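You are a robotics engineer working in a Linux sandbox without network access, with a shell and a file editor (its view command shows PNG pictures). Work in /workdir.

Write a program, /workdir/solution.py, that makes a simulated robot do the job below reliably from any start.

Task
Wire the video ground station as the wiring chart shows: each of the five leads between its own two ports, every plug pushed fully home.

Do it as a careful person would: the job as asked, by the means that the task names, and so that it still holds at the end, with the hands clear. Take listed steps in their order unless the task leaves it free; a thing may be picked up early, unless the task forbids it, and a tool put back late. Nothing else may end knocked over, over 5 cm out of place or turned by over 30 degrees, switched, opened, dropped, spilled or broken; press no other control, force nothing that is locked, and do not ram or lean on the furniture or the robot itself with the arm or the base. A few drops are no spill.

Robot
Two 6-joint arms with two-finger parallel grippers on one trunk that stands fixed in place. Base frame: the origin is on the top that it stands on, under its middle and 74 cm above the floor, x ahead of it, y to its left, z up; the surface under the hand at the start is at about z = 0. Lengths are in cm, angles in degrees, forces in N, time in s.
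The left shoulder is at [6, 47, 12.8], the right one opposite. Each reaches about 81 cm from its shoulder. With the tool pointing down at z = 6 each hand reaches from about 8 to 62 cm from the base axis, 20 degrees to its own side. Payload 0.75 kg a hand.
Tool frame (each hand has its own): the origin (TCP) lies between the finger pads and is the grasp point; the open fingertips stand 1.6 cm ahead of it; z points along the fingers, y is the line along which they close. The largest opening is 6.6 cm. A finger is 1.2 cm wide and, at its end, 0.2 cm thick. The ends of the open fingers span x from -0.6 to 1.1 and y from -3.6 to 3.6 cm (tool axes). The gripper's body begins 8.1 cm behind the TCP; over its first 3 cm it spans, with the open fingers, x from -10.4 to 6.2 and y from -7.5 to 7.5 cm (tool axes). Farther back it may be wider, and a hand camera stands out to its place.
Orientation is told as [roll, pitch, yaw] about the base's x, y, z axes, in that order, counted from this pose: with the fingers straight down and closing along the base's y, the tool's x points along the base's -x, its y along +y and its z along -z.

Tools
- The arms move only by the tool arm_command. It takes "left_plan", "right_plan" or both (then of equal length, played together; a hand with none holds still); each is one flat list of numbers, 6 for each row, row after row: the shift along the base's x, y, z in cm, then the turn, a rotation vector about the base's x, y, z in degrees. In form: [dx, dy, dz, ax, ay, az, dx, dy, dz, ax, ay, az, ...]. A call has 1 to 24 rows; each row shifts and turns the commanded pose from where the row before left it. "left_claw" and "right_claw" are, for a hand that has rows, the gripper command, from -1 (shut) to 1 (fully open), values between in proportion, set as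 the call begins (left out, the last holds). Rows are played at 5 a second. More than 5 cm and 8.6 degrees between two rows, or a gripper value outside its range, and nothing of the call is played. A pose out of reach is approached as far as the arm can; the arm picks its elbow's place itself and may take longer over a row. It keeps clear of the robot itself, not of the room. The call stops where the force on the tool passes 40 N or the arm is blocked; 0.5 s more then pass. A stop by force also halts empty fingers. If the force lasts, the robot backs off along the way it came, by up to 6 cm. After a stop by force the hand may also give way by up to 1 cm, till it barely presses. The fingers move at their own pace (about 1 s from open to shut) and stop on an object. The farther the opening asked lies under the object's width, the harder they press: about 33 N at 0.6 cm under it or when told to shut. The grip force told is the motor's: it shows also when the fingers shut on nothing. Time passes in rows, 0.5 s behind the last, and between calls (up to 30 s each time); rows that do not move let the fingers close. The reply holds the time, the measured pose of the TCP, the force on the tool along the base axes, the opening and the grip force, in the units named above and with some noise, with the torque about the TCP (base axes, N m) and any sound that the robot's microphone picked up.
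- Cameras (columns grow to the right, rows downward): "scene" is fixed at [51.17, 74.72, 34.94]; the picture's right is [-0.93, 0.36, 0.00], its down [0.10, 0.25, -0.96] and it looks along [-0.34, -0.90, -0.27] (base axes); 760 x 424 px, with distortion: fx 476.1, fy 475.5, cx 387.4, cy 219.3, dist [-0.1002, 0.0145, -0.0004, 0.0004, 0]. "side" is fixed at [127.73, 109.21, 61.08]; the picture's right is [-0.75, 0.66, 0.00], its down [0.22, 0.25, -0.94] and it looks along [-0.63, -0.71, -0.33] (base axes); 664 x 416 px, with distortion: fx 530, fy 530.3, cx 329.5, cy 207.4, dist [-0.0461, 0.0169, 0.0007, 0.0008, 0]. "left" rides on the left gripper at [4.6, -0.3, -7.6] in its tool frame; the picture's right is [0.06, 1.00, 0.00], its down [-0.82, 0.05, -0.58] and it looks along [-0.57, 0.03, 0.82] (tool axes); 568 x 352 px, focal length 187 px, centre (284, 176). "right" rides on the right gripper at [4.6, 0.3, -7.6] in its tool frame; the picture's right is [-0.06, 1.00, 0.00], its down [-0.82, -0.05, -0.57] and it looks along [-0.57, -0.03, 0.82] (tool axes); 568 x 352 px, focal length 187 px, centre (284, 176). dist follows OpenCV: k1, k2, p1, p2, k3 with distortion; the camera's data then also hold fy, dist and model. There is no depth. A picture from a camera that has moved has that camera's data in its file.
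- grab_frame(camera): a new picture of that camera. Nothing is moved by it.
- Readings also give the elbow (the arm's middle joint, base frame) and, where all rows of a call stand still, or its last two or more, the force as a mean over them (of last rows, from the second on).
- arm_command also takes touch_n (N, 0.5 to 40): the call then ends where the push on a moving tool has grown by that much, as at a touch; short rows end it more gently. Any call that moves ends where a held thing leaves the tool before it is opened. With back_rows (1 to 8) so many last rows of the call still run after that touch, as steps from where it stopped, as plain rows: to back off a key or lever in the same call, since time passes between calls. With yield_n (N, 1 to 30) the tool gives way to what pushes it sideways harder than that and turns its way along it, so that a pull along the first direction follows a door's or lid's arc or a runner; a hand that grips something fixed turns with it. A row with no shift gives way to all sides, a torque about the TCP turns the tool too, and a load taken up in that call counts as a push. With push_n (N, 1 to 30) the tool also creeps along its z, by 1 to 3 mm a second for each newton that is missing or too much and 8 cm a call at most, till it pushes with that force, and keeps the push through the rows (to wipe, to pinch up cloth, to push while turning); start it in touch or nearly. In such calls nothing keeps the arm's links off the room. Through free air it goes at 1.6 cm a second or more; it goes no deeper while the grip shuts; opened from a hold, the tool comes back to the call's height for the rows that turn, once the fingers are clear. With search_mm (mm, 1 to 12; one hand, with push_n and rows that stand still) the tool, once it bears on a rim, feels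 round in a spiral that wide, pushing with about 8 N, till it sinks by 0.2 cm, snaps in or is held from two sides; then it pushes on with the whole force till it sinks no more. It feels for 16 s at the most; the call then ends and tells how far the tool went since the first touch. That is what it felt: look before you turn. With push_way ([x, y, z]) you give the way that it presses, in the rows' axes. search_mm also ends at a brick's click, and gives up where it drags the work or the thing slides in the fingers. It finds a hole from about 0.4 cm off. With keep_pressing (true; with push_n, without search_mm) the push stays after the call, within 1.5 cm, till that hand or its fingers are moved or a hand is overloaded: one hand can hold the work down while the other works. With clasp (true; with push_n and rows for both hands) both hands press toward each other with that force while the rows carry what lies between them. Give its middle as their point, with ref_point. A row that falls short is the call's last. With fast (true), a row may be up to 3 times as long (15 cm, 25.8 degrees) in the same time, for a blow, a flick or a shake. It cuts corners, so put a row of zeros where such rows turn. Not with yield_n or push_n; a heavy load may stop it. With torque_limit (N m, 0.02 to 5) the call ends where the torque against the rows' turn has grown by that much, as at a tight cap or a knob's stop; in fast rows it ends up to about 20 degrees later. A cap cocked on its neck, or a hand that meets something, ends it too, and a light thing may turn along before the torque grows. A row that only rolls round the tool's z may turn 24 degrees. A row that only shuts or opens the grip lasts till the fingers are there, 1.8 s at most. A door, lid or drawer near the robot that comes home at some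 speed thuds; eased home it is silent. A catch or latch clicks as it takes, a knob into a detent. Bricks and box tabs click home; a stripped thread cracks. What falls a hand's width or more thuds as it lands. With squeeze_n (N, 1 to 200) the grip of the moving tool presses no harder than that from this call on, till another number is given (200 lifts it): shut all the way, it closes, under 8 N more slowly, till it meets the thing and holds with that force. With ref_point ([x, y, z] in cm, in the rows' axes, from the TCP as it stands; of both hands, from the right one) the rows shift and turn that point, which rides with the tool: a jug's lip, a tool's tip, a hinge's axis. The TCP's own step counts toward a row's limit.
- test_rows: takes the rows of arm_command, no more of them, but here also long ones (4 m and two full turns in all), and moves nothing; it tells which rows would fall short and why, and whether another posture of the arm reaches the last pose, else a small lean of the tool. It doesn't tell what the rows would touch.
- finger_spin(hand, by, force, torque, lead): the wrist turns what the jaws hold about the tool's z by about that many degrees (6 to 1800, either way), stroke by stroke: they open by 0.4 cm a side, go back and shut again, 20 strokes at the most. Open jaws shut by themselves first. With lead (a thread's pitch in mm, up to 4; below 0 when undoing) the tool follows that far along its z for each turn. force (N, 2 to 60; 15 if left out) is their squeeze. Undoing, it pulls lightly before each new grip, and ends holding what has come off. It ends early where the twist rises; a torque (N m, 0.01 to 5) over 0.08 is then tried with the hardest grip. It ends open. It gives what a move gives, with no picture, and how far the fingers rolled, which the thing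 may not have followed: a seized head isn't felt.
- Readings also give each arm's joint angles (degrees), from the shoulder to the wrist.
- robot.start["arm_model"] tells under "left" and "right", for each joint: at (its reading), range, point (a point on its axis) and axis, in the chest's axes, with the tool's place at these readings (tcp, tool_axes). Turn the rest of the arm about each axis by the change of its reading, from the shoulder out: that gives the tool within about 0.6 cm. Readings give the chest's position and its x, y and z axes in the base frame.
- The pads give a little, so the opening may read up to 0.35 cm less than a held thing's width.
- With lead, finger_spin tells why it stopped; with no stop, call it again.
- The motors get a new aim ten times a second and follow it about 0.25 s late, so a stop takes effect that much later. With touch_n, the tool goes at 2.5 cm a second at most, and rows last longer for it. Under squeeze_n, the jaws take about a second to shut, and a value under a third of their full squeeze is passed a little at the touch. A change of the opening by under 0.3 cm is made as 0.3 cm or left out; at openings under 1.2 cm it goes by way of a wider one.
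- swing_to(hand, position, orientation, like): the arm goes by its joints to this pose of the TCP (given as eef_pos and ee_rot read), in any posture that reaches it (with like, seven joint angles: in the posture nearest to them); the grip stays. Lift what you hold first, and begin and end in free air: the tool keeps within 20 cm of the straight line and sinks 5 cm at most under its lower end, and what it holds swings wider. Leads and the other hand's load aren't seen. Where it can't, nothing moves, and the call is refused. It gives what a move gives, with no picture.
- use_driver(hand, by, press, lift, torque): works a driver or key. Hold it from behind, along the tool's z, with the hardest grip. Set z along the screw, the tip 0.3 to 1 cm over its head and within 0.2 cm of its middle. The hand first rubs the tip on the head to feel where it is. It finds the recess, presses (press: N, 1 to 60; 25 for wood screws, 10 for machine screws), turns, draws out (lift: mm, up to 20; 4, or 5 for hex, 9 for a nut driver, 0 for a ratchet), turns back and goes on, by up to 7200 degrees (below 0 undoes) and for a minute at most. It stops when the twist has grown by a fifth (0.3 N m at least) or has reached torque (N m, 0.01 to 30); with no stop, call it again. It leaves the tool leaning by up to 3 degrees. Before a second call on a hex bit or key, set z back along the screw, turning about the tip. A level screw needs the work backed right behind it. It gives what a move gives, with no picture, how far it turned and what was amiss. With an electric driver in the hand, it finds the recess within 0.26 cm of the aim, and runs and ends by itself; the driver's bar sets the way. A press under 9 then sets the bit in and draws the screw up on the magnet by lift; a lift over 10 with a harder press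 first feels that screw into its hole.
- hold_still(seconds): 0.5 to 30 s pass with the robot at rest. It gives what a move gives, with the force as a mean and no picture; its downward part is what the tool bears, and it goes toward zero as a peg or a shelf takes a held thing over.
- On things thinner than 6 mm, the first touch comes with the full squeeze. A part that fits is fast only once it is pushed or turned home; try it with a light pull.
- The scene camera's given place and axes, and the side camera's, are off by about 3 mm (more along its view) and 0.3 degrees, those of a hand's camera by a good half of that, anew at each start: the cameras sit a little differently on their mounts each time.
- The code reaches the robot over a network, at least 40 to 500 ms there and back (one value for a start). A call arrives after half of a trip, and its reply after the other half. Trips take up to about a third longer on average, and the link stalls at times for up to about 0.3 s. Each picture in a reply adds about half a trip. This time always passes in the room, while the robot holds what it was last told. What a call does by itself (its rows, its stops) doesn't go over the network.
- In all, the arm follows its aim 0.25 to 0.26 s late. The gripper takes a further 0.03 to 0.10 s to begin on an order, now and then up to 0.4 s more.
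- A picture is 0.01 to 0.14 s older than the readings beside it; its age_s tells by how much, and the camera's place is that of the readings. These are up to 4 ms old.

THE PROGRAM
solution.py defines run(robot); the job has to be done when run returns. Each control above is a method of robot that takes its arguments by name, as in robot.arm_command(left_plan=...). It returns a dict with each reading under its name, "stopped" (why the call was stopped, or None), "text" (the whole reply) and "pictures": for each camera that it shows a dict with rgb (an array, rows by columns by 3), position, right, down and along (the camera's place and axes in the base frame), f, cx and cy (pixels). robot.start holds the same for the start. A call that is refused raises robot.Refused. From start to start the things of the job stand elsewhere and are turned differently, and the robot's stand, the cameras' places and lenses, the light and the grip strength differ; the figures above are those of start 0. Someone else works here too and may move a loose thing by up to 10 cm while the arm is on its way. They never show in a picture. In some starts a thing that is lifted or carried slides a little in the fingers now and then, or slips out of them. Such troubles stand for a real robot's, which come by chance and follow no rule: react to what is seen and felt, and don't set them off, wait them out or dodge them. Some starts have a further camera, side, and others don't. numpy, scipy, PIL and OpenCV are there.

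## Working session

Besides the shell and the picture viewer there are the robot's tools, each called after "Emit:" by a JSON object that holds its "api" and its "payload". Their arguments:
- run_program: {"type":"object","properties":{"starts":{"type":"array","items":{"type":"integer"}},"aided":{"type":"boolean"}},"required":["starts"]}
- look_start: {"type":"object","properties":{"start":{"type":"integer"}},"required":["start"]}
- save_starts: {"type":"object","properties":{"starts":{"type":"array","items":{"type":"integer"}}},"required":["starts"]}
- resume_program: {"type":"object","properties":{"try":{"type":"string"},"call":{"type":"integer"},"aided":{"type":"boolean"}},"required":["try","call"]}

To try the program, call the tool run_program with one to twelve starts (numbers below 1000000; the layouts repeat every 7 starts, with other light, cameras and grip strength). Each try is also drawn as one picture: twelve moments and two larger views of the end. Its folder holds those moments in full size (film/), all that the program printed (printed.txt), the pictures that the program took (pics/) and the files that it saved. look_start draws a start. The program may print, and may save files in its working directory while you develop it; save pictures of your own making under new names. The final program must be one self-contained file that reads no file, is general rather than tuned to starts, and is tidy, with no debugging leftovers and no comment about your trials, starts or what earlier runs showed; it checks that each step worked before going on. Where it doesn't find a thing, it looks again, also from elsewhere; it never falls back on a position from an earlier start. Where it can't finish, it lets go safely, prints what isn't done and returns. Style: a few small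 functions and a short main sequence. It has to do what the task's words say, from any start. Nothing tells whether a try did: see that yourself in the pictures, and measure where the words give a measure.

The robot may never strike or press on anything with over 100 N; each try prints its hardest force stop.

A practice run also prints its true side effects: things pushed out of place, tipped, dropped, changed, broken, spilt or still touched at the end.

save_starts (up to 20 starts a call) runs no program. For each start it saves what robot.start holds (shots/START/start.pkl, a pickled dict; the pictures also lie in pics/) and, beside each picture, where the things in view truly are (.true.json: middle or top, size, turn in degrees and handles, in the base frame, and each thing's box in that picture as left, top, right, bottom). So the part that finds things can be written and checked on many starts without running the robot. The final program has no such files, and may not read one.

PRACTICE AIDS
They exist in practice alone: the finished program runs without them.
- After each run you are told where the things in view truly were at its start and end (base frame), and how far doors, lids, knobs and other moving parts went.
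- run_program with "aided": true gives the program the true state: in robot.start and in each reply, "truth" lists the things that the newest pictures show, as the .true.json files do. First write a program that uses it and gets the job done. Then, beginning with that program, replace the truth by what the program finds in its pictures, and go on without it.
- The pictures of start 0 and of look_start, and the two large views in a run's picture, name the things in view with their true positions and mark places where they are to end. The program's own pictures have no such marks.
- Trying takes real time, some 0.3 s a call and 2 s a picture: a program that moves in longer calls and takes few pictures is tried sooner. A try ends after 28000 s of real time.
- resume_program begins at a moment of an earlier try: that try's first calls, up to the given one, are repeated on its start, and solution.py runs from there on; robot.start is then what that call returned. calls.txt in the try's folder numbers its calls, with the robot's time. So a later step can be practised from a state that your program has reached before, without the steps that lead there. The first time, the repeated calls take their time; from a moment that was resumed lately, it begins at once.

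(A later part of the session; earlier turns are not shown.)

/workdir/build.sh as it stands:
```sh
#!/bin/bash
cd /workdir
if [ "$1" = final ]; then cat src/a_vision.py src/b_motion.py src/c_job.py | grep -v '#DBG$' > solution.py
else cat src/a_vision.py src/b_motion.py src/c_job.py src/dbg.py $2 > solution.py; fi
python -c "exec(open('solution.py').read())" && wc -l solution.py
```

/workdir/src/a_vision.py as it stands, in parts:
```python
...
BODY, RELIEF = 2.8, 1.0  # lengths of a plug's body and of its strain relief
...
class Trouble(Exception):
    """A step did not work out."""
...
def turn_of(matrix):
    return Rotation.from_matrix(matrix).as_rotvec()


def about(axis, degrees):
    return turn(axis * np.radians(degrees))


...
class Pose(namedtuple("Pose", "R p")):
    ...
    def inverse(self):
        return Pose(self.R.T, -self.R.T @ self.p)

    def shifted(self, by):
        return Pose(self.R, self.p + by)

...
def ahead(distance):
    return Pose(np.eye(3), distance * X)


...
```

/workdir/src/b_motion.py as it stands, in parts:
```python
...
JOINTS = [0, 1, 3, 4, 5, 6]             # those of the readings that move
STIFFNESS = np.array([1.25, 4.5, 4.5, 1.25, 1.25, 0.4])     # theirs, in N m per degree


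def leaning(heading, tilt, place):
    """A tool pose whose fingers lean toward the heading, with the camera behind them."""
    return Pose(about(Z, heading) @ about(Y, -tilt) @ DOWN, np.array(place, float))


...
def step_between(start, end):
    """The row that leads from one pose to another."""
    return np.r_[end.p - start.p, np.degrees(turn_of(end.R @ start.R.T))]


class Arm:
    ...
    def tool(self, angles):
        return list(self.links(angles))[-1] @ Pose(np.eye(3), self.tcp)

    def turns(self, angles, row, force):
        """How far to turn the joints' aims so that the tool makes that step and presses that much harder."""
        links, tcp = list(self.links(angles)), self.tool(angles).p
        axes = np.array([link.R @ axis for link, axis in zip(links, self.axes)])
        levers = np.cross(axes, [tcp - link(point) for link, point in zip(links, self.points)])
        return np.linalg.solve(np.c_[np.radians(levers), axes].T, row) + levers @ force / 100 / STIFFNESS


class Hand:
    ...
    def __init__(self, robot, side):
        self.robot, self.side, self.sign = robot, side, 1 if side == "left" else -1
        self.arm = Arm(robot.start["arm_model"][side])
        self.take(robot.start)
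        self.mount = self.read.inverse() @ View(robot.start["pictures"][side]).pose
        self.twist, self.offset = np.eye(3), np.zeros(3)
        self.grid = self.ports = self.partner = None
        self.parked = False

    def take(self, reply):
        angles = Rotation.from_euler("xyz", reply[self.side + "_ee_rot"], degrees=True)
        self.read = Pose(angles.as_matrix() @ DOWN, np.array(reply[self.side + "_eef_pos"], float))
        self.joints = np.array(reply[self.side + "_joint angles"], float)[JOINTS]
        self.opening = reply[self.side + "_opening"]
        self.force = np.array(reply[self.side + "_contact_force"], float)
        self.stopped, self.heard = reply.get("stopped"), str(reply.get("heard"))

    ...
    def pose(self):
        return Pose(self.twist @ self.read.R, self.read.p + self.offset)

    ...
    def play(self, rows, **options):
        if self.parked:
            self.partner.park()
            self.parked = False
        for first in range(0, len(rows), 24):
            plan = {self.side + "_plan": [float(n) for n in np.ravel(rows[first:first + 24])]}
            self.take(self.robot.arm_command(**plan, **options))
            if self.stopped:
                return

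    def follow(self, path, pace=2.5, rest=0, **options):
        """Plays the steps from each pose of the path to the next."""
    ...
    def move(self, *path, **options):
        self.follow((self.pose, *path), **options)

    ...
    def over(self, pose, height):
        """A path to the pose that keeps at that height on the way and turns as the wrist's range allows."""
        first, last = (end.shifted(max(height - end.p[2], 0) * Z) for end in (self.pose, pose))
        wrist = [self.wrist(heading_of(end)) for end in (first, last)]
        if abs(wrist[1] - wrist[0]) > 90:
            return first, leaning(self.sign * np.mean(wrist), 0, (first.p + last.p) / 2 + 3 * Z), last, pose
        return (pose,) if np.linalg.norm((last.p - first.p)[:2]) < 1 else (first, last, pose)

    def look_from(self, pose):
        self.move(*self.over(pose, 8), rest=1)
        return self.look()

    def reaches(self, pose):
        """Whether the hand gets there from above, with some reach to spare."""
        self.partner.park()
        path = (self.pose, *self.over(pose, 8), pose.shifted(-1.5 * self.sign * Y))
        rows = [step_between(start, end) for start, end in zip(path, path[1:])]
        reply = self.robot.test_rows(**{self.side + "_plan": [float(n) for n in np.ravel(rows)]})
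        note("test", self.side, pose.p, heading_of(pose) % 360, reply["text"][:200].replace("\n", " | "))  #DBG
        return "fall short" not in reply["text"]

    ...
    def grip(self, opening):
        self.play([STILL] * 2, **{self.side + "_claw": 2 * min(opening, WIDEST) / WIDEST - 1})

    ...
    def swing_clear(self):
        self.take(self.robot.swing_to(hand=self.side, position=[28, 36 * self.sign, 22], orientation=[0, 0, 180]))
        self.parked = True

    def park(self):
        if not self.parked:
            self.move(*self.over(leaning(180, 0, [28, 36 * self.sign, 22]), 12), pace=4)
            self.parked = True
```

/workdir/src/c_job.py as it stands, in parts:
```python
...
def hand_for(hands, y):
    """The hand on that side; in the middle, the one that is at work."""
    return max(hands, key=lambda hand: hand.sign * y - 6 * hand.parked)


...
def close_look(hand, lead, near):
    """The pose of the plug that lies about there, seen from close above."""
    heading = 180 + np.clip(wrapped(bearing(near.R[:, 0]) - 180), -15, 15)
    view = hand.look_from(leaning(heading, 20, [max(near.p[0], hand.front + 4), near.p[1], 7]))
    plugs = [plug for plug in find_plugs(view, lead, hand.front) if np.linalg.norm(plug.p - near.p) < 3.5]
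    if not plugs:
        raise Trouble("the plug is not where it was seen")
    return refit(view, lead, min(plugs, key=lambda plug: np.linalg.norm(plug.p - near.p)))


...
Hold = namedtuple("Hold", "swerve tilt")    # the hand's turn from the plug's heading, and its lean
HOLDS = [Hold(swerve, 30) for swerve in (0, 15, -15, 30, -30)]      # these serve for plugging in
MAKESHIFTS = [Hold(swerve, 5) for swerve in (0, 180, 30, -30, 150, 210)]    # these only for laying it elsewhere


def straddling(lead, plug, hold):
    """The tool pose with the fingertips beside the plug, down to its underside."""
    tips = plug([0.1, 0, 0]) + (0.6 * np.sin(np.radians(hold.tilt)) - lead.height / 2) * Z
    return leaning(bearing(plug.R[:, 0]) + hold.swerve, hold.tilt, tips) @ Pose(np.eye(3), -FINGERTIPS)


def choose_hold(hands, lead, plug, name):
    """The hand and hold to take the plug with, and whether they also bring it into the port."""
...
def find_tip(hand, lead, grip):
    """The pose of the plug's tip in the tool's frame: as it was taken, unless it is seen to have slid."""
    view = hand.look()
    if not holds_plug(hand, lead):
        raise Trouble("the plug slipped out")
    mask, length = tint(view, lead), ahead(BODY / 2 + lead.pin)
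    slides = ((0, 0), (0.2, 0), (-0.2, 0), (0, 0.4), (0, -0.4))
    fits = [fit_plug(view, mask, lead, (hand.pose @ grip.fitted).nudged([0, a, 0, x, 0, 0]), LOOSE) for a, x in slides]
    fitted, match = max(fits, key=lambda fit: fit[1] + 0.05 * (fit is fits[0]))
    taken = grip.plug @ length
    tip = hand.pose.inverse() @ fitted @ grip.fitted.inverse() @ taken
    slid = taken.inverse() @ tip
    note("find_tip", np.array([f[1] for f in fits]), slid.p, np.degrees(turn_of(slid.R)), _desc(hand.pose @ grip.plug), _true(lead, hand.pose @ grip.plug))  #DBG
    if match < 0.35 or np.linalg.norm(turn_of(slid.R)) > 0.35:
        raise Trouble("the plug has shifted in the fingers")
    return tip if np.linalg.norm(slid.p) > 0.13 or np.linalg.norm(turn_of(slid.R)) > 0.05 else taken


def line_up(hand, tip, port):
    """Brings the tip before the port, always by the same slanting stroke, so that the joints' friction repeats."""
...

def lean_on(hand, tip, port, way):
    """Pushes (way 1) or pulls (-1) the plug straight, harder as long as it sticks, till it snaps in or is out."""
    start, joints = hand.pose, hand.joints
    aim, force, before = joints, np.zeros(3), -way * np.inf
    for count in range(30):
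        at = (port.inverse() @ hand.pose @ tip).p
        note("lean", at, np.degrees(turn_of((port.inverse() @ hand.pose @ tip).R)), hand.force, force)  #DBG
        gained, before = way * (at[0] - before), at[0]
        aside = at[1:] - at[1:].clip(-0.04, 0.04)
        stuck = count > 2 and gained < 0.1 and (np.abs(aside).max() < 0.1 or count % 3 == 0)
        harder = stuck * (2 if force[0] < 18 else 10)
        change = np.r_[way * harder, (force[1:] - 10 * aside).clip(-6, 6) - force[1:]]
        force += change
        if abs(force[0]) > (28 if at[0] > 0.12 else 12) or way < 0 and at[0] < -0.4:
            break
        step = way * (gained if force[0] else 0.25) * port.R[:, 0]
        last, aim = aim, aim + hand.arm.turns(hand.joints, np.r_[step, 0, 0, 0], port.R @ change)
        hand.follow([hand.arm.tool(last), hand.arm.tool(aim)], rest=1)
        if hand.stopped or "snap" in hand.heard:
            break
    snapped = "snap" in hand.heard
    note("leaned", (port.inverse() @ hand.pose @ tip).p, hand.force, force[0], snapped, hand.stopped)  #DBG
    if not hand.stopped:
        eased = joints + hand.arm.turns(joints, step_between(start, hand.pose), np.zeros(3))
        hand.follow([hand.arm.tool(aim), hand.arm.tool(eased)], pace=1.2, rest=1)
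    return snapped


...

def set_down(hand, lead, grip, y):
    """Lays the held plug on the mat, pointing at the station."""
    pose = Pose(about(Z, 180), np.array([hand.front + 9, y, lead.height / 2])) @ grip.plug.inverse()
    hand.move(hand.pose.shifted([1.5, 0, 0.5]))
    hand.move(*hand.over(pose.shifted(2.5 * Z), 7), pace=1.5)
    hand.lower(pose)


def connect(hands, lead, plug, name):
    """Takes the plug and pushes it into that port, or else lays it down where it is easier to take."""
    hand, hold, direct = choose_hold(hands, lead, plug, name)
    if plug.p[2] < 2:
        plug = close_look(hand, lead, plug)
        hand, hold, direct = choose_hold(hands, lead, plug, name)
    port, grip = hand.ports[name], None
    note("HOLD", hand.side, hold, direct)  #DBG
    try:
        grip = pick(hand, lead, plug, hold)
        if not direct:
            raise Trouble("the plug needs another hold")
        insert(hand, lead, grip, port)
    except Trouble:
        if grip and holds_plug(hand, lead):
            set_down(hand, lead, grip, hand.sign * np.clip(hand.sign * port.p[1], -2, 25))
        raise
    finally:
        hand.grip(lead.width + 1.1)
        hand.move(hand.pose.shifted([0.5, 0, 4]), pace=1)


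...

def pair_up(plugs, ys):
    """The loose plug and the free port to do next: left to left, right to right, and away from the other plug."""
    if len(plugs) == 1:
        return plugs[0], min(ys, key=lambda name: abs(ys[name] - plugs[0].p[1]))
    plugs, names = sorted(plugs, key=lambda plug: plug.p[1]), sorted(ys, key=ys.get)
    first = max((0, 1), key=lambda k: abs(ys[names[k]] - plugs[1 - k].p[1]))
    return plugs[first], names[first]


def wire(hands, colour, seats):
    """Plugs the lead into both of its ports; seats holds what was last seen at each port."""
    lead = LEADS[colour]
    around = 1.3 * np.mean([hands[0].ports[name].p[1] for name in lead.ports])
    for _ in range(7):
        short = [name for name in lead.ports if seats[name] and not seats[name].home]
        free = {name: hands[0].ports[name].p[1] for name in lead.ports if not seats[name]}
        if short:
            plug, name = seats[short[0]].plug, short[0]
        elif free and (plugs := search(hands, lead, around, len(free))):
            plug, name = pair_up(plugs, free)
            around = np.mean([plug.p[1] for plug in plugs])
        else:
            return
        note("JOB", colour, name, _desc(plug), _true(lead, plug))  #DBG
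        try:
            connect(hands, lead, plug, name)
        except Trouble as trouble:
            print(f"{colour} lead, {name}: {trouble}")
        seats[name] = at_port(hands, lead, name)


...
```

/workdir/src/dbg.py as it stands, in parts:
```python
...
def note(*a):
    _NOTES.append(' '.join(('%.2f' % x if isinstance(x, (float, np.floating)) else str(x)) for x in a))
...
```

```bash
cd /workdir && python - <<'E'
s=open('src/b_motion.py').read()
s=s.replace('''            self.take(self.robot.arm_command(**plan, **options))
            if self.stopped:
                return
''','''            reply = self.robot.arm_command(**plan, **options)
            if "is stretched" in reply["text"]:     # from there it could not even rise
                reply = self.robot.arm_command(**{self.side + "_plan": [0, 3 * self.sign, 0, 0, 0, 0]})
                reply["stopped"] = "out of reach"
            self.take(reply)
            if self.stopped:
                return
''')
s=s.replace('''        """Whether the hand gets there from above, with some reach to spare."""
        self.partner.park()
        path = (self.pose, *self.over(pose, 8), pose.shifted(-1.5 * self.sign * Y))
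''','''        """Whether the hand gets there from above, with some of the elbow's and the wrist's range to spare."""
        self.partner.park()
        beyond = Pose(about(Z, -8 * self.sign) @ pose.R, pose.p + [0, -2.5 * self.sign, 6])
        path = (self.pose, *self.over(pose, 8), beyond)
''')
s=s.replace('''            self.move(*self.over(leaning(180, 0, [28, 36 * self.sign, 22]), 12), pace=4)
            self.parked = True
''','''            self.move(*self.over(leaning(180, 0, self.rest), 12), pace=4)
            if np.linalg.norm(self.pose.p - self.rest) > 6:
                self.swing_clear()
            self.parked = True
''')
s=s.replace("position=[28, 36 * self.sign, 22], orientation","position=self.rest, orientation")
s=s.replace("        self.parked = False\n\n    def take","        self.rest, self.parked = [28, 36 * self.sign, 22], False\n\n    def take")
open('src/b_motion.py','w').write(s)

s=open('src/c_job.py').read()
s=s.replace('''    view = hand.look_from(leaning(heading, 20, [max(near.p[0], hand.front + 4), near.p[1], 7]))
''','''    x = max(near.p[0], hand.front + 4)
    y = hand.sign * max(hand.sign * near.p[1], 0.55 * (x - 28))     # where the arm is not stretched
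    view = hand.look_from(leaning(heading, 20, [x, y, 7]))
''')
s=s.replace('''MAKESHIFTS = [Hold(swerve, 5) for swerve in (0, 180, 30, -30, 150, 210)]    # these only for laying it elsewhere
''','''MAKESHIFTS = [Hold(swerve, tilt) for tilt in (5, 45, -25)           # and these for laying it elsewhere
              for swerve in (0, 180, 30, -30, 150, 210)]
''')
s=s.replace("(0.6 * np.sin(np.radians(hold.tilt))","(0.6 * np.sin(np.radians(abs(hold.tilt)))")
a=s.index('def lean_on'); b=s.index('def set_down')
s=s[:a]+'''def depth(hand, tip, port):
    return port.inverse()(hand.pose(tip.p))[0]


# Forces in N: into the port, away from the arm's shoulder, upward. The small parts offset the arm's drift under load.
RISING = [(push, 0.2 * push, -0.3 * push) for push in (0, 5, 10, 14, 17, 20)]
ROCKING = [(21, aside, up) for up in (-6, -11, -2) for aside in (18, 4)]
SHOVE = [(35, 7, -10)]
PULLING = [(-pull, 0, 0) for pull in (3, 6, 9, 12, 15)]


def lean_on(hand, tip, port, forces):
    """Bears on the plug with one force after the other, till it snaps in, has missed the port or is out."""
    start, joints = hand.pose, hand.joints
    aim, borne, reached = joints, np.zeros(3), depth(hand, tip, port)
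    for force in np.multiply(forces, [1, hand.sign, 1]):
        step = (force[0] >= 0) * max(depth(hand, tip, port) - reached, 0.25 - reached, 0)
        last, aim = aim, aim + hand.arm.turns(hand.joints, np.r_[step * port.R[:, 0], 0, 0, 0], port.R @ (force - borne))
        borne, reached, gently = force, reached + step, force[0] < 30
        if gently:
            aim[0] = np.clip(aim[0], hand.joints[0] - STRAIN, hand.joints[0] + STRAIN)
        hand.follow([hand.arm.tool(last), hand.arm.tool(aim)], pace=0.6 if gently else 5, rest=1)
        note("lean", (port.inverse() @ hand.pose @ tip).p, np.degrees(turn_of((port.inverse() @ hand.pose @ tip).R)), hand.force, force)  #DBG
        snapped, outside = "snap" in hand.heard, depth(hand, tip, port) < (0.12 if force[0] >= 10 else -0.4)
        if hand.stopped or snapped or outside:
            break
    note("leaned", (port.inverse() @ hand.pose @ tip).p, hand.force, force[0], snapped, hand.stopped)  #DBG
    if not hand.stopped:
        eased = joints + hand.arm.turns(joints, step_between(start, hand.pose), np.zeros(3))
        hand.follow([hand.arm.tool(aim), hand.arm.tool(eased)], pace=1.2, rest=1)
    return snapped


def insert(hand, lead, grip, port):
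    """Carries the held plug to the port, unless it hangs there already, and pushes it in."""
    if np.linalg.norm(hand.pose(grip.plug(BODY / 2 * X)) - port.p) > 1.2:
        hand.move(*hand.over(port @ ahead(-3 - lead.pin - BODY / 2) @ grip.plug.inverse(), 7.5), pace=1.5, rest=1)
        if hand.stopped:
            raise Trouble("the plug did not get to the port")
    for higher in (0, 0, 0.1, -0.1):
        aim = port.shifted(higher * Z)
        for _ in range(2):
            tip = find_tip(hand, lead, grip)
            if depth(hand, tip, port) < 0.1:
                line_up(hand, tip, aim)
        if lean_on(hand, tip, aim, RISING + ROCKING + SHOVE):
            return
        lean_on(hand, tip, aim, PULLING)
        if depth(hand, tip, port) > 0.1:    # it is fast: let go and look
            return
    raise Trouble("the plug does not go in")


'''+s[b:]
s=s.replace('''    hand, hold, direct = choose_hold(hands, lead, plug, name)
    if plug.p[2] < 2:
        plug = close_look(hand, lead, plug)
        hand, hold, direct = choose_hold(hands, lead, plug, name)
''','''    if plug.p[2] < 2:
        plug = close_look(hand_for(hands, plug.p[1] + hands[0].ports[name].p[1]), lead, plug)
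    hand, hold, direct = choose_hold(hands, lead, plug, name)
''')
s=s.replace("if match < 0.35 or np.linalg.norm(turn_of(slid.R)) > 0.35:","if match < 0.35 or np.linalg.norm(turn_of(slid.R)) > 0.16 or np.linalg.norm(slid.p) > 0.6:")
s=s.replace('''def pair_up(plugs, ys):
    """The loose plug and the free port to do next: left to left, right to right, and away from the other plug."""
''','''def pair_up(plugs, ys, failures):
    """The loose plug and the free port to do next: left to left, right to right, and away from the other plug."""
''')
s=s.replace('''    return plugs[first], names[first]
''','''    first = (first + failures // 2) % 2
    return plugs[first], names[first]
''')
s=s.replace("    for _ in range(7):\n        short","    for failures in range(8):\n        short").replace("pair_up(plugs, free)","pair_up(plugs, free, failures)")
open('src/c_job.py','w').write(s)
s=open('src/b_motion.py').read()
s=s.replace("# theirs, in N m per degree\n","# theirs, in N m per degree\nSTRAIN = 6.8                            # degrees that the first joint can be held back before the arm counts as blocked\n")
open('src/b_motion.py','w').write(s)
E
./build.sh; grep -n "failures" src/c_job.py
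```

```text
934 solution.py
267:def pair_up(plugs, ys, failures):
273:    first = (first + failures // 2) % 2
281:    for failures in range(8):
287:            plug, name = pair_up(plugs, free, failures)
```

```bash
cd /workdir && ls && cat build.sh && wc -l src/*.py solution.py && cat src/c_job.py
```

```text
base0.py
build.sh
dev.py
jm.py
jm2.py
jm3.py
jm4.py
jm5.py
leans.py
leans2.py
loc.py
mkbench.py
mont.py
off.py
old
pic.py
pics
pl.py
plt.py
plug.py
roll.py
runs
seg.py
shots
snaps.py
solution.py
src
start0
stiff.py
stiff2.py
stiff3.py
t1.py
t10.py
t11.py
t12.py
t13.py
t14.py
t15.py
t16.py
t17.py
t18.py
t19.py
t2.py
t20.py
t3.py
t4.py
t5.py
t6.py
t7.py
t8.py
t9.py
v
views.pkl
#!/bin/bash
cd /workdir
if [ "$1" = final ]; then cat src/a_vision.py src/b_motion.py src/c_job.py | grep -v '#DBG$' > solution.py
else cat src/a_vision.py src/b_motion.py src/c_job.py src/dbg.py $2 > solution.py; fi
python -c "exec(open('solution.py').read())" && wc -l solution.py
  385 src/a_vision.py
  173 src/b_motion.py
  324 src/c_job.py
   52 src/dbg.py
   75 src/x1.py
   16 src/x2.py
  934 solution.py
 1959 total


# ---------------------------------------------------------------- finding things

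Seat = namedtuple("Seat", "plug home")      # a plug that is seen in a port, and whether it is fully in


def survey(hand):
    """Finds the ports as this hand's camera sees them, from farther back if need be."""
    for back in (0, 3, 6):
        try:
            hand.grid = None
            hand.look_from(leaning(180, 0, [26 + back, 14 * hand.sign, 13 + back / 2]))
            spots = [(20, 24, 9), (18, 18, 7), (20, 12, 9), (18, 6, 7), (20, 0, 9)]
            hand.ports = find_ports([hand.look_from(leaning(180, 25, [x + back, y * hand.sign, z])) for x, y, z in spots])
            note("port", hand.ports["hub 5 V"].p - np.r_[hand.grid, 0])  #DBG
            return
        except Trouble as trouble:
            print(f"{hand.side} hand: {trouble}")
    raise Trouble("the station is not found")


def agree(hands):
    """Shifts the hands' frames to their mean, so that a place means the same to both."""
    middles = [hand.ports["hub 12 V"].p * [1, 1, 0] for hand in hands]
    for hand, middle in zip(hands, middles):
        shift = np.mean(middles, axis=0) - middle
        hand.grid, hand.offset = hand.grid + shift[:2], hand.offset + shift
        hand.ports = {name: port.shifted(shift) for name, port in hand.ports.items()}


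def hand_for(hands, y):
    """The hand on that side; in the middle, the one that is at work."""
    return max(hands, key=lambda hand: hand.sign * y - 6 * hand.parked)


def search(hands, lead, around, count):
    """Looks over the table, from around that y outward, till so many loose plugs of the lead are seen."""
    spots = [(x, y) for x in (9, 17, 24) for y in (-38, -26, -14, 0, 14, 26, 38) if x < 24 or y]
    found = []
    for done, (x, y) in enumerate(sorted(spots, key=lambda spot: spot[0] + abs(spot[1] - around))):
        hand = hand_for(hands, y)
        if hand.opening < 4:
            hand.grip(WIDEST)
        view = hand.look_from(leaning(180, 15, [hand.front + x, y, 12]))
        for plug in find_plugs(view, lead, hand.front):
            if all(np.linalg.norm(plug.p - other.p) > 2.5 for other in found):
                found.append(plug)
        if len(found) >= (count if done < 4 else 1):
            break
    return found[:count]


def close_look(hand, lead, near):
    """The pose of the plug that lies about there, seen from close above."""
    heading = 180 + np.clip(wrapped(bearing(near.R[:, 0]) - 180), -15, 15)
    x = max(near.p[0], hand.front + 4)
    y = hand.sign * max(hand.sign * near.p[1], 0.55 * (x - 28))     # where the arm is not stretched
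    view = hand.look_from(leaning(heading, 20, [x, y, 7]))
    plugs = [plug for plug in find_plugs(view, lead, hand.front) if np.linalg.norm(plug.p - near.p) < 3.5]
    if not plugs:
        raise Trouble("the plug is not where it was seen")
    return refit(view, lead, min(plugs, key=lambda plug: np.linalg.norm(plug.p - near.p)))


def refit(view, lead, guess):
    """The plug's pose in a near view: flat on the mat, unless it is clearly propped up."""
    mask = tint(view, lead)
    loose, match = fit_plug(view, mask, lead, guess, LOOSE)
    note("refit", match, _desc(loose), _true(lead, loose))  #DBG
    if match < 0.4:
        raise Trouble("the plug is not where it was seen")
    if abs(loose.R[2, 0]) > 0.08 or loose.p[2] - lead.height / 2 > 0.033 * np.linalg.norm(loose.p - view.pose.p):
        return loose
    flat = Pose(about(Z, bearing(loose.R[:, 0])), np.r_[loose.p[:2], lead.height / 2])
    return fit_plug(view, mask, lead, flat, LYING)[0]


def at_port(hands, lead, name):
    """How the lead's plug sits in that port, or None if none shows there from two places."""
    hand = hand_for(hands, 2 * hands[0].ports[name].p[1])
    home = hand.ports[name] @ ahead(-BODY / 2)
    for above in ([1.5, 0, 4.5], [3, hand.sign, 6]):
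        view = hand.look_from(leaning(180, 25, home.p + above))
        mask = tint(view, lead)
        fits = [fit_plug(view, mask, lead, home @ ahead(-out), (0.01, 0.03, 0.03, 0.5, 0.1, 0.04)) for out in (0, 0.6)]
        plug, match = max(fits, key=lambda fit: fit[1])
        note("at_port", name, match, (home.inverse() @ plug).p, _desc(plug), _true(lead, plug))  #DBG
        if match > 0.35:
            return Seat(plug, (home.inverse() @ plug).p[0] > -0.2)
    return None


# ---------------------------------------------------------------- handling a plug

Grip = namedtuple("Grip", "plug fitted")    # in the tool's frame: the plug as taken, and its outline's free fit
Hold = namedtuple("Hold", "swerve tilt")    # the hand's turn from the plug's heading, and its lean
HOLDS = [Hold(swerve, 30) for swerve in (0, 15, -15, 30, -30)]      # these serve for plugging in
MAKESHIFTS = [Hold(swerve, tilt) for tilt in (5, 45, -25)           # and these for laying it elsewhere
              for swerve in (0, 180, 30, -30, 150, 210)]


def straddling(lead, plug, hold):
    """The tool pose with the fingertips beside the plug, down to its underside."""
    tips = plug([0.1, 0, 0]) + (0.6 * np.sin(np.radians(abs(hold.tilt))) - lead.height / 2) * Z
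    return leaning(bearing(plug.R[:, 0]) + hold.swerve, hold.tilt, tips) @ Pose(np.eye(3), -FINGERTIPS)


def choose_hold(hands, lead, plug, name):
    """The hand and hold to take the plug with, and whether they also bring it into the port."""
    y = hands[0].ports[name].p[1]
    near, far = sorted(hands, key=lambda hand: -hand.sign * (4 * y + plug.p[1]))
    holds = HOLDS if plug.R[0, 0] < 0.2 else []
    choices = [(hand, hold, hand.sign * y > -4.5 and hold in HOLDS)
               for hand in (near, far) for hold in holds + MAKESHIFTS]
    for hand, hold, direct in sorted(choices, key=lambda choice: not choice[2]):
        pose = straddling(lead, plug, hold)
        twist = hand.wrist(heading_of(pose)) - hand.wrist(180 if hold.swerve < 90 else 0)   # what the cord would get
        if abs(twist) < 185 and hand.clears(pose) and hand.reaches(pose):
            return hand, hold, direct
    raise Trouble("the plug lies out of reach")


def pick(hand, lead, plug, hold):
    """Takes the plug and measures how it sits in the fingers."""
    hand.grip(lead.width + 1.1 + 0.03 * abs(wrapped(hold.swerve, 180)))
    plug = refit(hand.look_from(straddling(lead, plug, hold).shifted(3.5 * Z)), lead, plug)
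    plug = refit(hand.look_from(straddling(lead, plug, hold).shifted(1.7 * Z)), lead, plug)
    goal = straddling(lead, plug, hold)
    hand.lower(goal.shifted(-0.3 * Z))
    if hand.pose.p[2] > goal.p[2] + 0.3:    # a finger stands on something that lies beside the plug
        hand.grip(lead.width + 0.3)
        hand.lower(goal.shifted(-0.3 * Z))
    note("bottom", step_between(goal, hand.pose))  #DBG
    hand.grip(0)
    if not -0.3 < hand.opening - lead.width < 0.1:
        raise Trouble("the fingers did not close on the plug alone")
    view = hand.look()
    aside = (plug.inverse() @ hand.pose)(FINGERTIPS)[1]
    aligned = about(Z, wrapped(heading_of(hand.pose) - bearing(plug.R[:, 0]), 180)) @ plug.R
    plug = refit(view, lead, Pose(aligned, plug(aside * Y)))
    note("held", _desc(plug), _true(lead, plug))  #DBG
    fitted = fit_plug(view, tint(view, lead), lead, plug, LOOSE)[0]
    return Grip(hand.pose.inverse() @ plug, hand.pose.inverse() @ fitted)


def holds_plug(hand, lead):
    return hand.opening > lead.width - 0.5


def find_tip(hand, lead, grip):
    """The pose of the plug's tip in the tool's frame: as it was taken, unless it is seen to have slid."""
    view = hand.look()
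    if not holds_plug(hand, lead):
        raise Trouble("the plug slipped out")
    mask, length = tint(view, lead), ahead(BODY / 2 + lead.pin)
    slides = ((0, 0), (0.2, 0), (-0.2, 0), (0, 0.4), (0, -0.4))
    fits = [fit_plug(view, mask, lead, (hand.pose @ grip.fitted).nudged([0, a, 0, x, 0, 0]), LOOSE) for a, x in slides]
    fitted, match = max(fits, key=lambda fit: fit[1] + 0.05 * (fit is fits[0]))
    taken = grip.plug @ length
    tip = hand.pose.inverse() @ fitted @ grip.fitted.inverse() @ taken
    slid = taken.inverse() @ tip
    note("find_tip", np.array([f[1] for f in fits]), slid.p, np.degrees(turn_of(slid.R)), _desc(hand.pose @ grip.plug), _true(lead, hand.pose @ grip.plug))  #DBG
    if match < 0.35 or np.linalg.norm(turn_of(slid.R)) > 0.16 or np.linalg.norm(slid.p) > 0.6:
        raise Trouble("the plug has shifted in the fingers")
    return tip if np.linalg.norm(slid.p) > 0.13 or np.linalg.norm(turn_of(slid.R)) > 0.05 else taken


def line_up(hand, tip, port):
    """Brings the tip before the port, always by the same slanting stroke, so that the joints' friction repeats."""
    goal = port @ ahead(-0.5) @ tip.inverse()
    if not hand.clears(goal.shifted(-1.5 * X)):
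        raise Trouble("the plug has shifted in the fingers")
    for _ in range(6):
        miss = hand.pose(tip.p) - goal(tip.p)
        note("miss", miss, step_between(goal, hand.pose)[3:])  #DBG
        if np.abs(miss) @ [0.2, 1, 1] < 0.12:
            return
        end = goal.shifted(0.3 * miss.clip(-0.2, 0.2))
        hand.move(end.shifted([1.3, -hand.sign, -0.9]), end, pace=0.5, rest=1)


def depth(hand, tip, port):
    return port.inverse()(hand.pose(tip.p))[0]


# Forces in N: into the port, away from the arm's shoulder, upward. The small parts offset the arm's drift under load.
RISING = [(push, 0.2 * push, -0.3 * push) for push in (0, 5, 10, 14, 17, 20)]
ROCKING = [(21, aside, up) for up in (-6, -11, -2) for aside in (18, 4)]
SHOVE = [(35, 7, -10)]
PULLING = [(-pull, 0, 0) for pull in (3, 6, 9, 12, 15)]


def lean_on(hand, tip, port, forces):
    """Bears on the plug with one force after the other, till it snaps in, has missed the port or is out."""
    start, joints = hand.pose, hand.joints
    aim, borne, reached = joints, np.zeros(3), depth(hand, tip, port)
    for force in np.multiply(forces, [1, hand.sign, 1]):
        step = (force[0] >= 0) * max(depth(hand, tip, port) - reached, 0.25 - reached, 0)
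        last, aim = aim, aim + hand.arm.turns(hand.joints, np.r_[step * port.R[:, 0], 0, 0, 0], port.R @ (force - borne))
        borne, reached, gently = force, reached + step, force[0] < 30
        if gently:
            aim[0] = np.clip(aim[0], hand.joints[0] - STRAIN, hand.joints[0] + STRAIN)
        hand.follow([hand.arm.tool(last), hand.arm.tool(aim)], pace=0.6 if gently else 5, rest=1)
        note("lean", (port.inverse() @ hand.pose @ tip).p, np.degrees(turn_of((port.inverse() @ hand.pose @ tip).R)), hand.force, force)  #DBG
        snapped, outside = "snap" in hand.heard, depth(hand, tip, port) < (0.12 if force[0] >= 10 else -0.4)
        if hand.stopped or snapped or outside:
            break
    note("leaned", (port.inverse() @ hand.pose @ tip).p, hand.force, force[0], snapped, hand.stopped)  #DBG
    if not hand.stopped:
        eased = joints + hand.arm.turns(joints, step_between(start, hand.pose), np.zeros(3))
        hand.follow([hand.arm.tool(aim), hand.arm.tool(eased)], pace=1.2, rest=1)
    return snapped


def insert(hand, lead, grip, port):
    """Carries the held plug to the port, unless it hangs there already, and pushes it in."""
    if np.linalg.norm(hand.pose(grip.plug(BODY / 2 * X)) - port.p) > 1.2:
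        hand.move(*hand.over(port @ ahead(-3 - lead.pin - BODY / 2) @ grip.plug.inverse(), 7.5), pace=1.5, rest=1)
        if hand.stopped:
            raise Trouble("the plug did not get to the port")
    for higher in (0, 0, 0.1, -0.1):
        aim = port.shifted(higher * Z)
        for _ in range(2):
            tip = find_tip(hand, lead, grip)
            if depth(hand, tip, port) < 0.1:
                line_up(hand, tip, aim)
        if lean_on(hand, tip, aim, RISING + ROCKING + SHOVE):
            return
        lean_on(hand, tip, aim, PULLING)
        if depth(hand, tip, port) > 0.1:    # it is fast: let go and look
            return
    raise Trouble("the plug does not go in")


def set_down(hand, lead, grip, y):
    """Lays the held plug on the mat, pointing at the station."""
    pose = Pose(about(Z, 180), np.array([hand.front + 9, y, lead.height / 2])) @ grip.plug.inverse()
    hand.move(hand.pose.shifted([1.5, 0, 0.5]))
    hand.move(*hand.over(pose.shifted(2.5 * Z), 7), pace=1.5)
    hand.lower(pose)


def connect(hands, lead, plug, name):
    """Takes the plug and pushes it into that port, or else lays it down where it is easier to take."""
    if plug.p[2] < 2:
        plug = close_look(hand_for(hands, plug.p[1] + hands[0].ports[name].p[1]), lead, plug)
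    hand, hold, direct = choose_hold(hands, lead, plug, name)
    port, grip = hand.ports[name], None
    note("HOLD", hand.side, hold, direct)  #DBG
    try:
        grip = pick(hand, lead, plug, hold)
        if not direct:
            raise Trouble("the plug needs another hold")
        insert(hand, lead, grip, port)
    except Trouble:
        if grip and holds_plug(hand, lead):
            set_down(hand, lead, grip, hand.sign * np.clip(hand.sign * port.p[1], -2, 25))
        raise
    finally:
        hand.grip(lead.width + 1.1)
        hand.move(hand.pose.shifted([0.5, 0, 4]), pace=1)


# ---------------------------------------------------------------- the job

def pair_up(plugs, ys, failures):
    """The loose plug and the free port to do next: left to left, right to right, and away from the other plug."""
    if len(plugs) == 1:
        return plugs[0], min(ys, key=lambda name: abs(ys[name] - plugs[0].p[1]))
    plugs, names = sorted(plugs, key=lambda plug: plug.p[1]), sorted(ys, key=ys.get)
    first = max((0, 1), key=lambda k: abs(ys[names[k]] - plugs[1 - k].p[1]))
    first = (first + failures // 2) % 2
    return plugs[first], names[first]


def wire(hands, colour, seats):
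    """Plugs the lead into both of its ports; seats holds what was last seen at each port."""
    lead = LEADS[colour]
    around = 1.3 * np.mean([hands[0].ports[name].p[1] for name in lead.ports])
    for failures in range(8):
        short = [name for name in lead.ports if seats[name] and not seats[name].home]
        free = {name: hands[0].ports[name].p[1] for name in lead.ports if not seats[name]}
        if short:
            plug, name = seats[short[0]].plug, short[0]
        elif free and (plugs := search(hands, lead, around, len(free))):
            plug, name = pair_up(plugs, free, failures)
            around = np.mean([plug.p[1] for plug in plugs])
        else:
            return
        note("JOB", colour, name, _desc(plug), _true(lead, plug))  #DBG
        try:
            connect(hands, lead, plug, name)
        except Trouble as trouble:
            print(f"{colour} lead, {name}: {trouble}")
        seats[name] = at_port(hands, lead, name)


def undone(seats):
    return [name for name, seat in seats.items() if not (seat and seat.home)]


def run(robot):
    hands = left, right = Hand(robot, "left"), Hand(robot, "right")
    left.partner, right.partner = right, left
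    leads = {name: lead for name in reversed(PANEL) for lead in LEADS.values() if name in lead.ports}
    seats = dict.fromkeys(leads)
    try:
        for hand in hands:
            hand.swing_clear()
        for hand in hands:
            survey(hand)
        agree(hands)
        for _ in range(2):
            for colour in LEADS:
                wire(hands, colour, seats)
            seats = {name: at_port(hands, lead, name) for name, lead in leads.items()}
            if not undone(seats):
                break
    except (Trouble, robot.Refused) as trouble:
        print(trouble)
    for hand in hands:
        hand.park()
    print("Not pushed home: " + ", ".join(undone(seats)) if undone(seats) else "All five leads are wired.")
```

```bash
cd /workdir && cat src/b_motion.py && cat src/dbg.py
```

```text
# ---------------------------------------------------------------- the hands

DOWN = np.diag([-1.0, 1, -1])
WIDEST = 6.6
FINGERTIPS = np.array([0.5, 0, 1.6])    # in the tool's frame
HULL = [(x, y, z) for z, half, span in ((-8.1, 7.5, (-10.4, 6.2)), (-3, 3.5, (-1, 2)))
        for x in np.linspace(*span, 5) for y in np.linspace(-half, half, 5)]
STILL = np.zeros(6)
JOINTS = [0, 1, 3, 4, 5, 6]             # those of the readings that move
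STIFFNESS = np.array([1.25, 4.5, 4.5, 1.25, 1.25, 0.4])     # theirs, in N m per degree
STRAIN = 6.8                            # degrees that the first joint can be held back before the arm counts as blocked


def leaning(heading, tilt, place):
    """A tool pose whose fingers lean toward the heading, with the camera behind them."""
    return Pose(about(Z, heading) @ about(Y, -tilt) @ DOWN, np.array(place, float))


def heading_of(tool):
    return bearing(tool.R[:, 1]) - 90


def step_between(start, end):
    """The row that leads from one pose to another."""
    return np.r_[end.p - start.p, np.degrees(turn_of(end.R @ start.R.T))]


class Arm:
    """The geometry of an arm whose joints give way like springs."""

    def __init__(self, model):
        self.at, self.points, axes = (np.array(model[key], float)[JOINTS] for key in ("at", "point", "axis"))
        self.axes = axes / np.linalg.norm(axes, axis=1)[:, None]
        self.tcp = np.array(model["tcp"], float)

    def links(self, angles):
        pose = Pose(np.eye(3), np.zeros(3))
        for axis, point, angle in zip(self.axes, self.points, angles - self.at):
            pose = pose @ Pose(about(axis, angle), point - about(axis, angle) @ point)
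            yield pose

    def tool(self, angles):
        return list(self.links(angles))[-1] @ Pose(np.eye(3), self.tcp)

    def turns(self, angles, row, force):
        """How far to turn the joints' aims so that the tool makes that step and presses that much harder."""
        links, tcp = list(self.links(angles)), self.tool(angles).p
        axes = np.array([link.R @ axis for link, axis in zip(links, self.axes)])
        levers = np.cross(axes, [tcp - link(point) for link, point in zip(links, self.points)])
        return np.linalg.solve(np.c_[np.radians(levers), axes].T, row) + levers @ force / 100 / STIFFNESS


class Hand:
    """One arm, steered by where its camera finds it on the mat."""

    def __init__(self, robot, side):
        self.robot, self.side, self.sign = robot, side, 1 if side == "left" else -1
        self.arm = Arm(robot.start["arm_model"][side])
        self.take(robot.start)
        self.mount = self.read.inverse() @ View(robot.start["pictures"][side]).pose
        self.twist, self.offset = np.eye(3), np.zeros(3)
        self.grid = self.ports = self.partner = None
        self.rest, self.parked = [28, 36 * self.sign, 22], False

    def take(self, reply):
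        angles = Rotation.from_euler("xyz", reply[self.side + "_ee_rot"], degrees=True)
        self.read = Pose(angles.as_matrix() @ DOWN, np.array(reply[self.side + "_eef_pos"], float))
        self.joints = np.array(reply[self.side + "_joint angles"], float)[JOINTS]
        self.opening = reply[self.side + "_opening"]
        self.force = np.array(reply[self.side + "_contact_force"], float)
        self.stopped, self.heard = reply.get("stopped"), str(reply.get("heard"))

    @property
    def pose(self):
        return Pose(self.twist @ self.read.R, self.read.p + self.offset)

    @property
    def front(self):
        return max(port.p[0] for port in self.ports.values())

    def look(self):
        view = View(self.robot.grab_frame(camera=self.side)["pictures"][self.side])
        view.pose = self.pose @ self.mount
        self.grid = locate(view, self.grid)
        true = view.pose @ self.mount.inverse()
        self.twist, self.offset = true.R @ self.read.R.T, true.p - self.read.p
        note("look", self.robot.n, view.supports[:2], "tcp", true.p, "twist", np.degrees(turn_of(self.twist)), "off", self.offset)  #DBG
        return view

    def play(self, rows, **options):
        if self.parked:
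            self.partner.park()
            self.parked = False
        for first in range(0, len(rows), 24):
            plan = {self.side + "_plan": [float(n) for n in np.ravel(rows[first:first + 24])]}
            reply = self.robot.arm_command(**plan, **options)
            if "is stretched" in reply["text"]:     # from there it could not even rise
                reply = self.robot.arm_command(**{self.side + "_plan": [0, 3 * self.sign, 0, 0, 0, 0]})
                reply["stopped"] = "out of reach"
            self.take(reply)
            if self.stopped:
                return

    def follow(self, path, pace=2.5, rest=0, **options):
        """Plays the steps from each pose of the path to the next."""
        rows = []
        for start, end in zip(path, path[1:]):
            step = step_between(start, end)
            count = int(max(np.linalg.norm(step[:3]) / pace, np.linalg.norm(step[3:]) / 8)) + 1
            rows += [step / count] * count
        self.play(rows + [STILL] * rest, **options)

    def move(self, *path, **options):
        self.follow((self.pose, *path), **options)

    def wrist(self, heading):
        """The heading, counted so that it has no jump within the wrist's range."""
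        return wrapped(self.sign * heading - 300) + 300

    def over(self, pose, height):
        """A path to the pose that keeps at that height on the way and turns as the wrist's range allows."""
        first, last = (end.shifted(max(height - end.p[2], 0) * Z) for end in (self.pose, pose))
        wrist = [self.wrist(heading_of(end)) for end in (first, last)]
        if abs(wrist[1] - wrist[0]) > 90:
            return first, leaning(self.sign * np.mean(wrist), 0, (first.p + last.p) / 2 + 3 * Z), last, pose
        return (pose,) if np.linalg.norm((last.p - first.p)[:2]) < 1 else (first, last, pose)

    def look_from(self, pose):
        self.move(*self.over(pose, 8), rest=1)
        return self.look()

    def reaches(self, pose):
        """Whether the hand gets there from above, with some of the elbow's and the wrist's range to spare."""
        self.partner.park()
        beyond = Pose(about(Z, -8 * self.sign) @ pose.R, pose.p + [0, -2.5 * self.sign, 6])
        path = (self.pose, *self.over(pose, 8), beyond)
        rows = [step_between(start, end) for start, end in zip(path, path[1:])]
        reply = self.robot.test_rows(**{self.side + "_plan": [float(n) for n in np.ravel(rows)]})
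        note("test", self.side, pose.p, heading_of(pose) % 360, reply["text"][:200].replace("\n", " | "))  #DBG
        return "fall short" not in reply["text"]

    def clears(self, pose):
        """Whether the gripper keeps off the devices, their aerials and the screen."""
        x, y, z = np.transpose(pose(HULL) - [self.front, np.mean([port.p[1] for port in self.ports.values()]), 0])
        return np.all(z > np.select([(x > 1) | (abs(y) > 28.5), (x > -2.5) | (abs(y) < 10)], [0, 8.5], 15.5))

    def grip(self, opening):
        self.play([STILL] * 2, **{self.side + "_claw": 2 * min(opening, WIDEST) / WIDEST - 1})

    def lower(self, pose):
        """Sinks to the pose, or to just where the fingers touch."""
        self.move(pose.shifted(0.8 * Z), pace=0.4, touch_n=12)
        idle = self.force[2]
        for _ in range(14):
            if self.stopped or self.force[2] - idle > 4:
                return self.play([np.r_[0.1 * Z, 0, 0, 0]])
            short = pose.p - self.pose.p
            if short[2] > 0:
                return
            self.play([np.r_[short[:2] * 0.5 * (short[2] < -0.5), -0.13, 0, 0, 0]])

    def swing_clear(self):
        self.take(self.robot.swing_to(hand=self.side, position=self.rest, orientation=[0, 0, 180]))
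        self.parked = True

    def park(self):
        if not self.parked:
            self.move(*self.over(leaning(180, 0, self.rest), 12), pace=4)
            if np.linalg.norm(self.pose.p - self.rest) > 6:
                self.swing_clear()
            self.parked = True


import pickle as _pickle, time as _time, builtins as _b, traceback as _tb
np.set_printoptions(precision=2, suppress=True, linewidth=220, legacy='1.25')
_LOG, _NOTES, _S, _CAP = [], [], {}, 850
def note(*a):
    _NOTES.append(' '.join(('%.2f' % x if isinstance(x, (float, np.floating)) else str(x)) for x in a))
def print(*a):
    if 'spy' in _S: note('PRINT', *a); _b.print('#%d' % _S['spy'].n, *a)
    else: _b.print(*a)
class _Cap(BaseException): pass
class _Spy:
    def __init__(s, robot): s._r = robot; s.start = robot.start; s.Refused = robot.Refused; s.n = 0; s.truth = robot.start.get('truth'); _S['spy'] = s
    def __getattr__(s, name):
        def call(**k):
            s.n += 1
            if s.n > _CAP: raise _Cap()
            try: r = getattr(s._r, name)(**k)
            except Exception as e: _LOG.append(('refused', k, {'text': str(e)})); note('REFUSED', name, e); raise
            _LOG.append((name, k, {a: b for a, b in r.items() if a != 'pictures'}))
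            if r.get('truth'): s.truth = r['truth']
            if name == 'grab_frame': _S['side'] = k['camera']
            if 't' in r and name != 'test_rows':
                h = k.get('hand') or ('left' if 'left_plan' in k else 'right')
                extra = [l[:150] for l in r['text'].split('\n') if not l.startswith(('left_', 'right_', 'chest', 't:', 'left joints', 'right joints', 'stops so far'))]
                d = np.reshape(k.get(h + '_plan', [0] * 6), (-1, 6))
                note(f"  #{s.n} t={r['t']:.0f} {h[0]} {len(d)}x", d.sum(0), f"p={r[h+'_eef_pos']} r={r[h+'_ee_rot']} F={r[h+'_contact_force']} o={r[h+'_opening']} w={r[h+'_joint angles'][-1]}", extra or '')
            return r
        return call
def _dump():
    open('notes.txt', 'w').write('\n'.join(_NOTES) + '\n'); _pickle.dump(_LOG, open('log.pkl', 'wb'))
def _desc(p): return f"{p.p} hd {bearing(p.R[:,0])%360:.1f} pitch {np.degrees(np.arcsin(-p.R[2,0])):.1f}"
def _true(lead, pose):
    if 'spy' not in _S: return ''
    colour = [c for c in LEADS if LEADS[c] is lead][0]
    T = [t for t in _S['spy'].truth or [] if t['name'] == colour + ' plug']
    if not T: return ''
    grid = _S['hands'][_S['side']].grid
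    off = np.r_[wrapped(grid - [0.5, 2.0], 5), 0]
    c = pose([(lead.pin - 1) / 2, 0, 0]) - off
    t = min(T, key=lambda t: np.linalg.norm(np.array(t['centre']) - c))
    return f"TRUE d={c - t['centre']} yaw {(t['yaw'] + 90) % 360} pitch {90 - t['tilt']}"
_init = Hand.__init__
def _new(s, robot, side): _init(s, robot, side); _S.setdefault('hands', {})[side] = s
Hand.__init__ = _new
if 'run' in globals():
    _run = run
    def run(robot):
        try: _run(_Spy(robot))
        except _Cap: print('call cap')
        except BaseException: note(_tb.format_exc()); raise
        finally: _dump()
```

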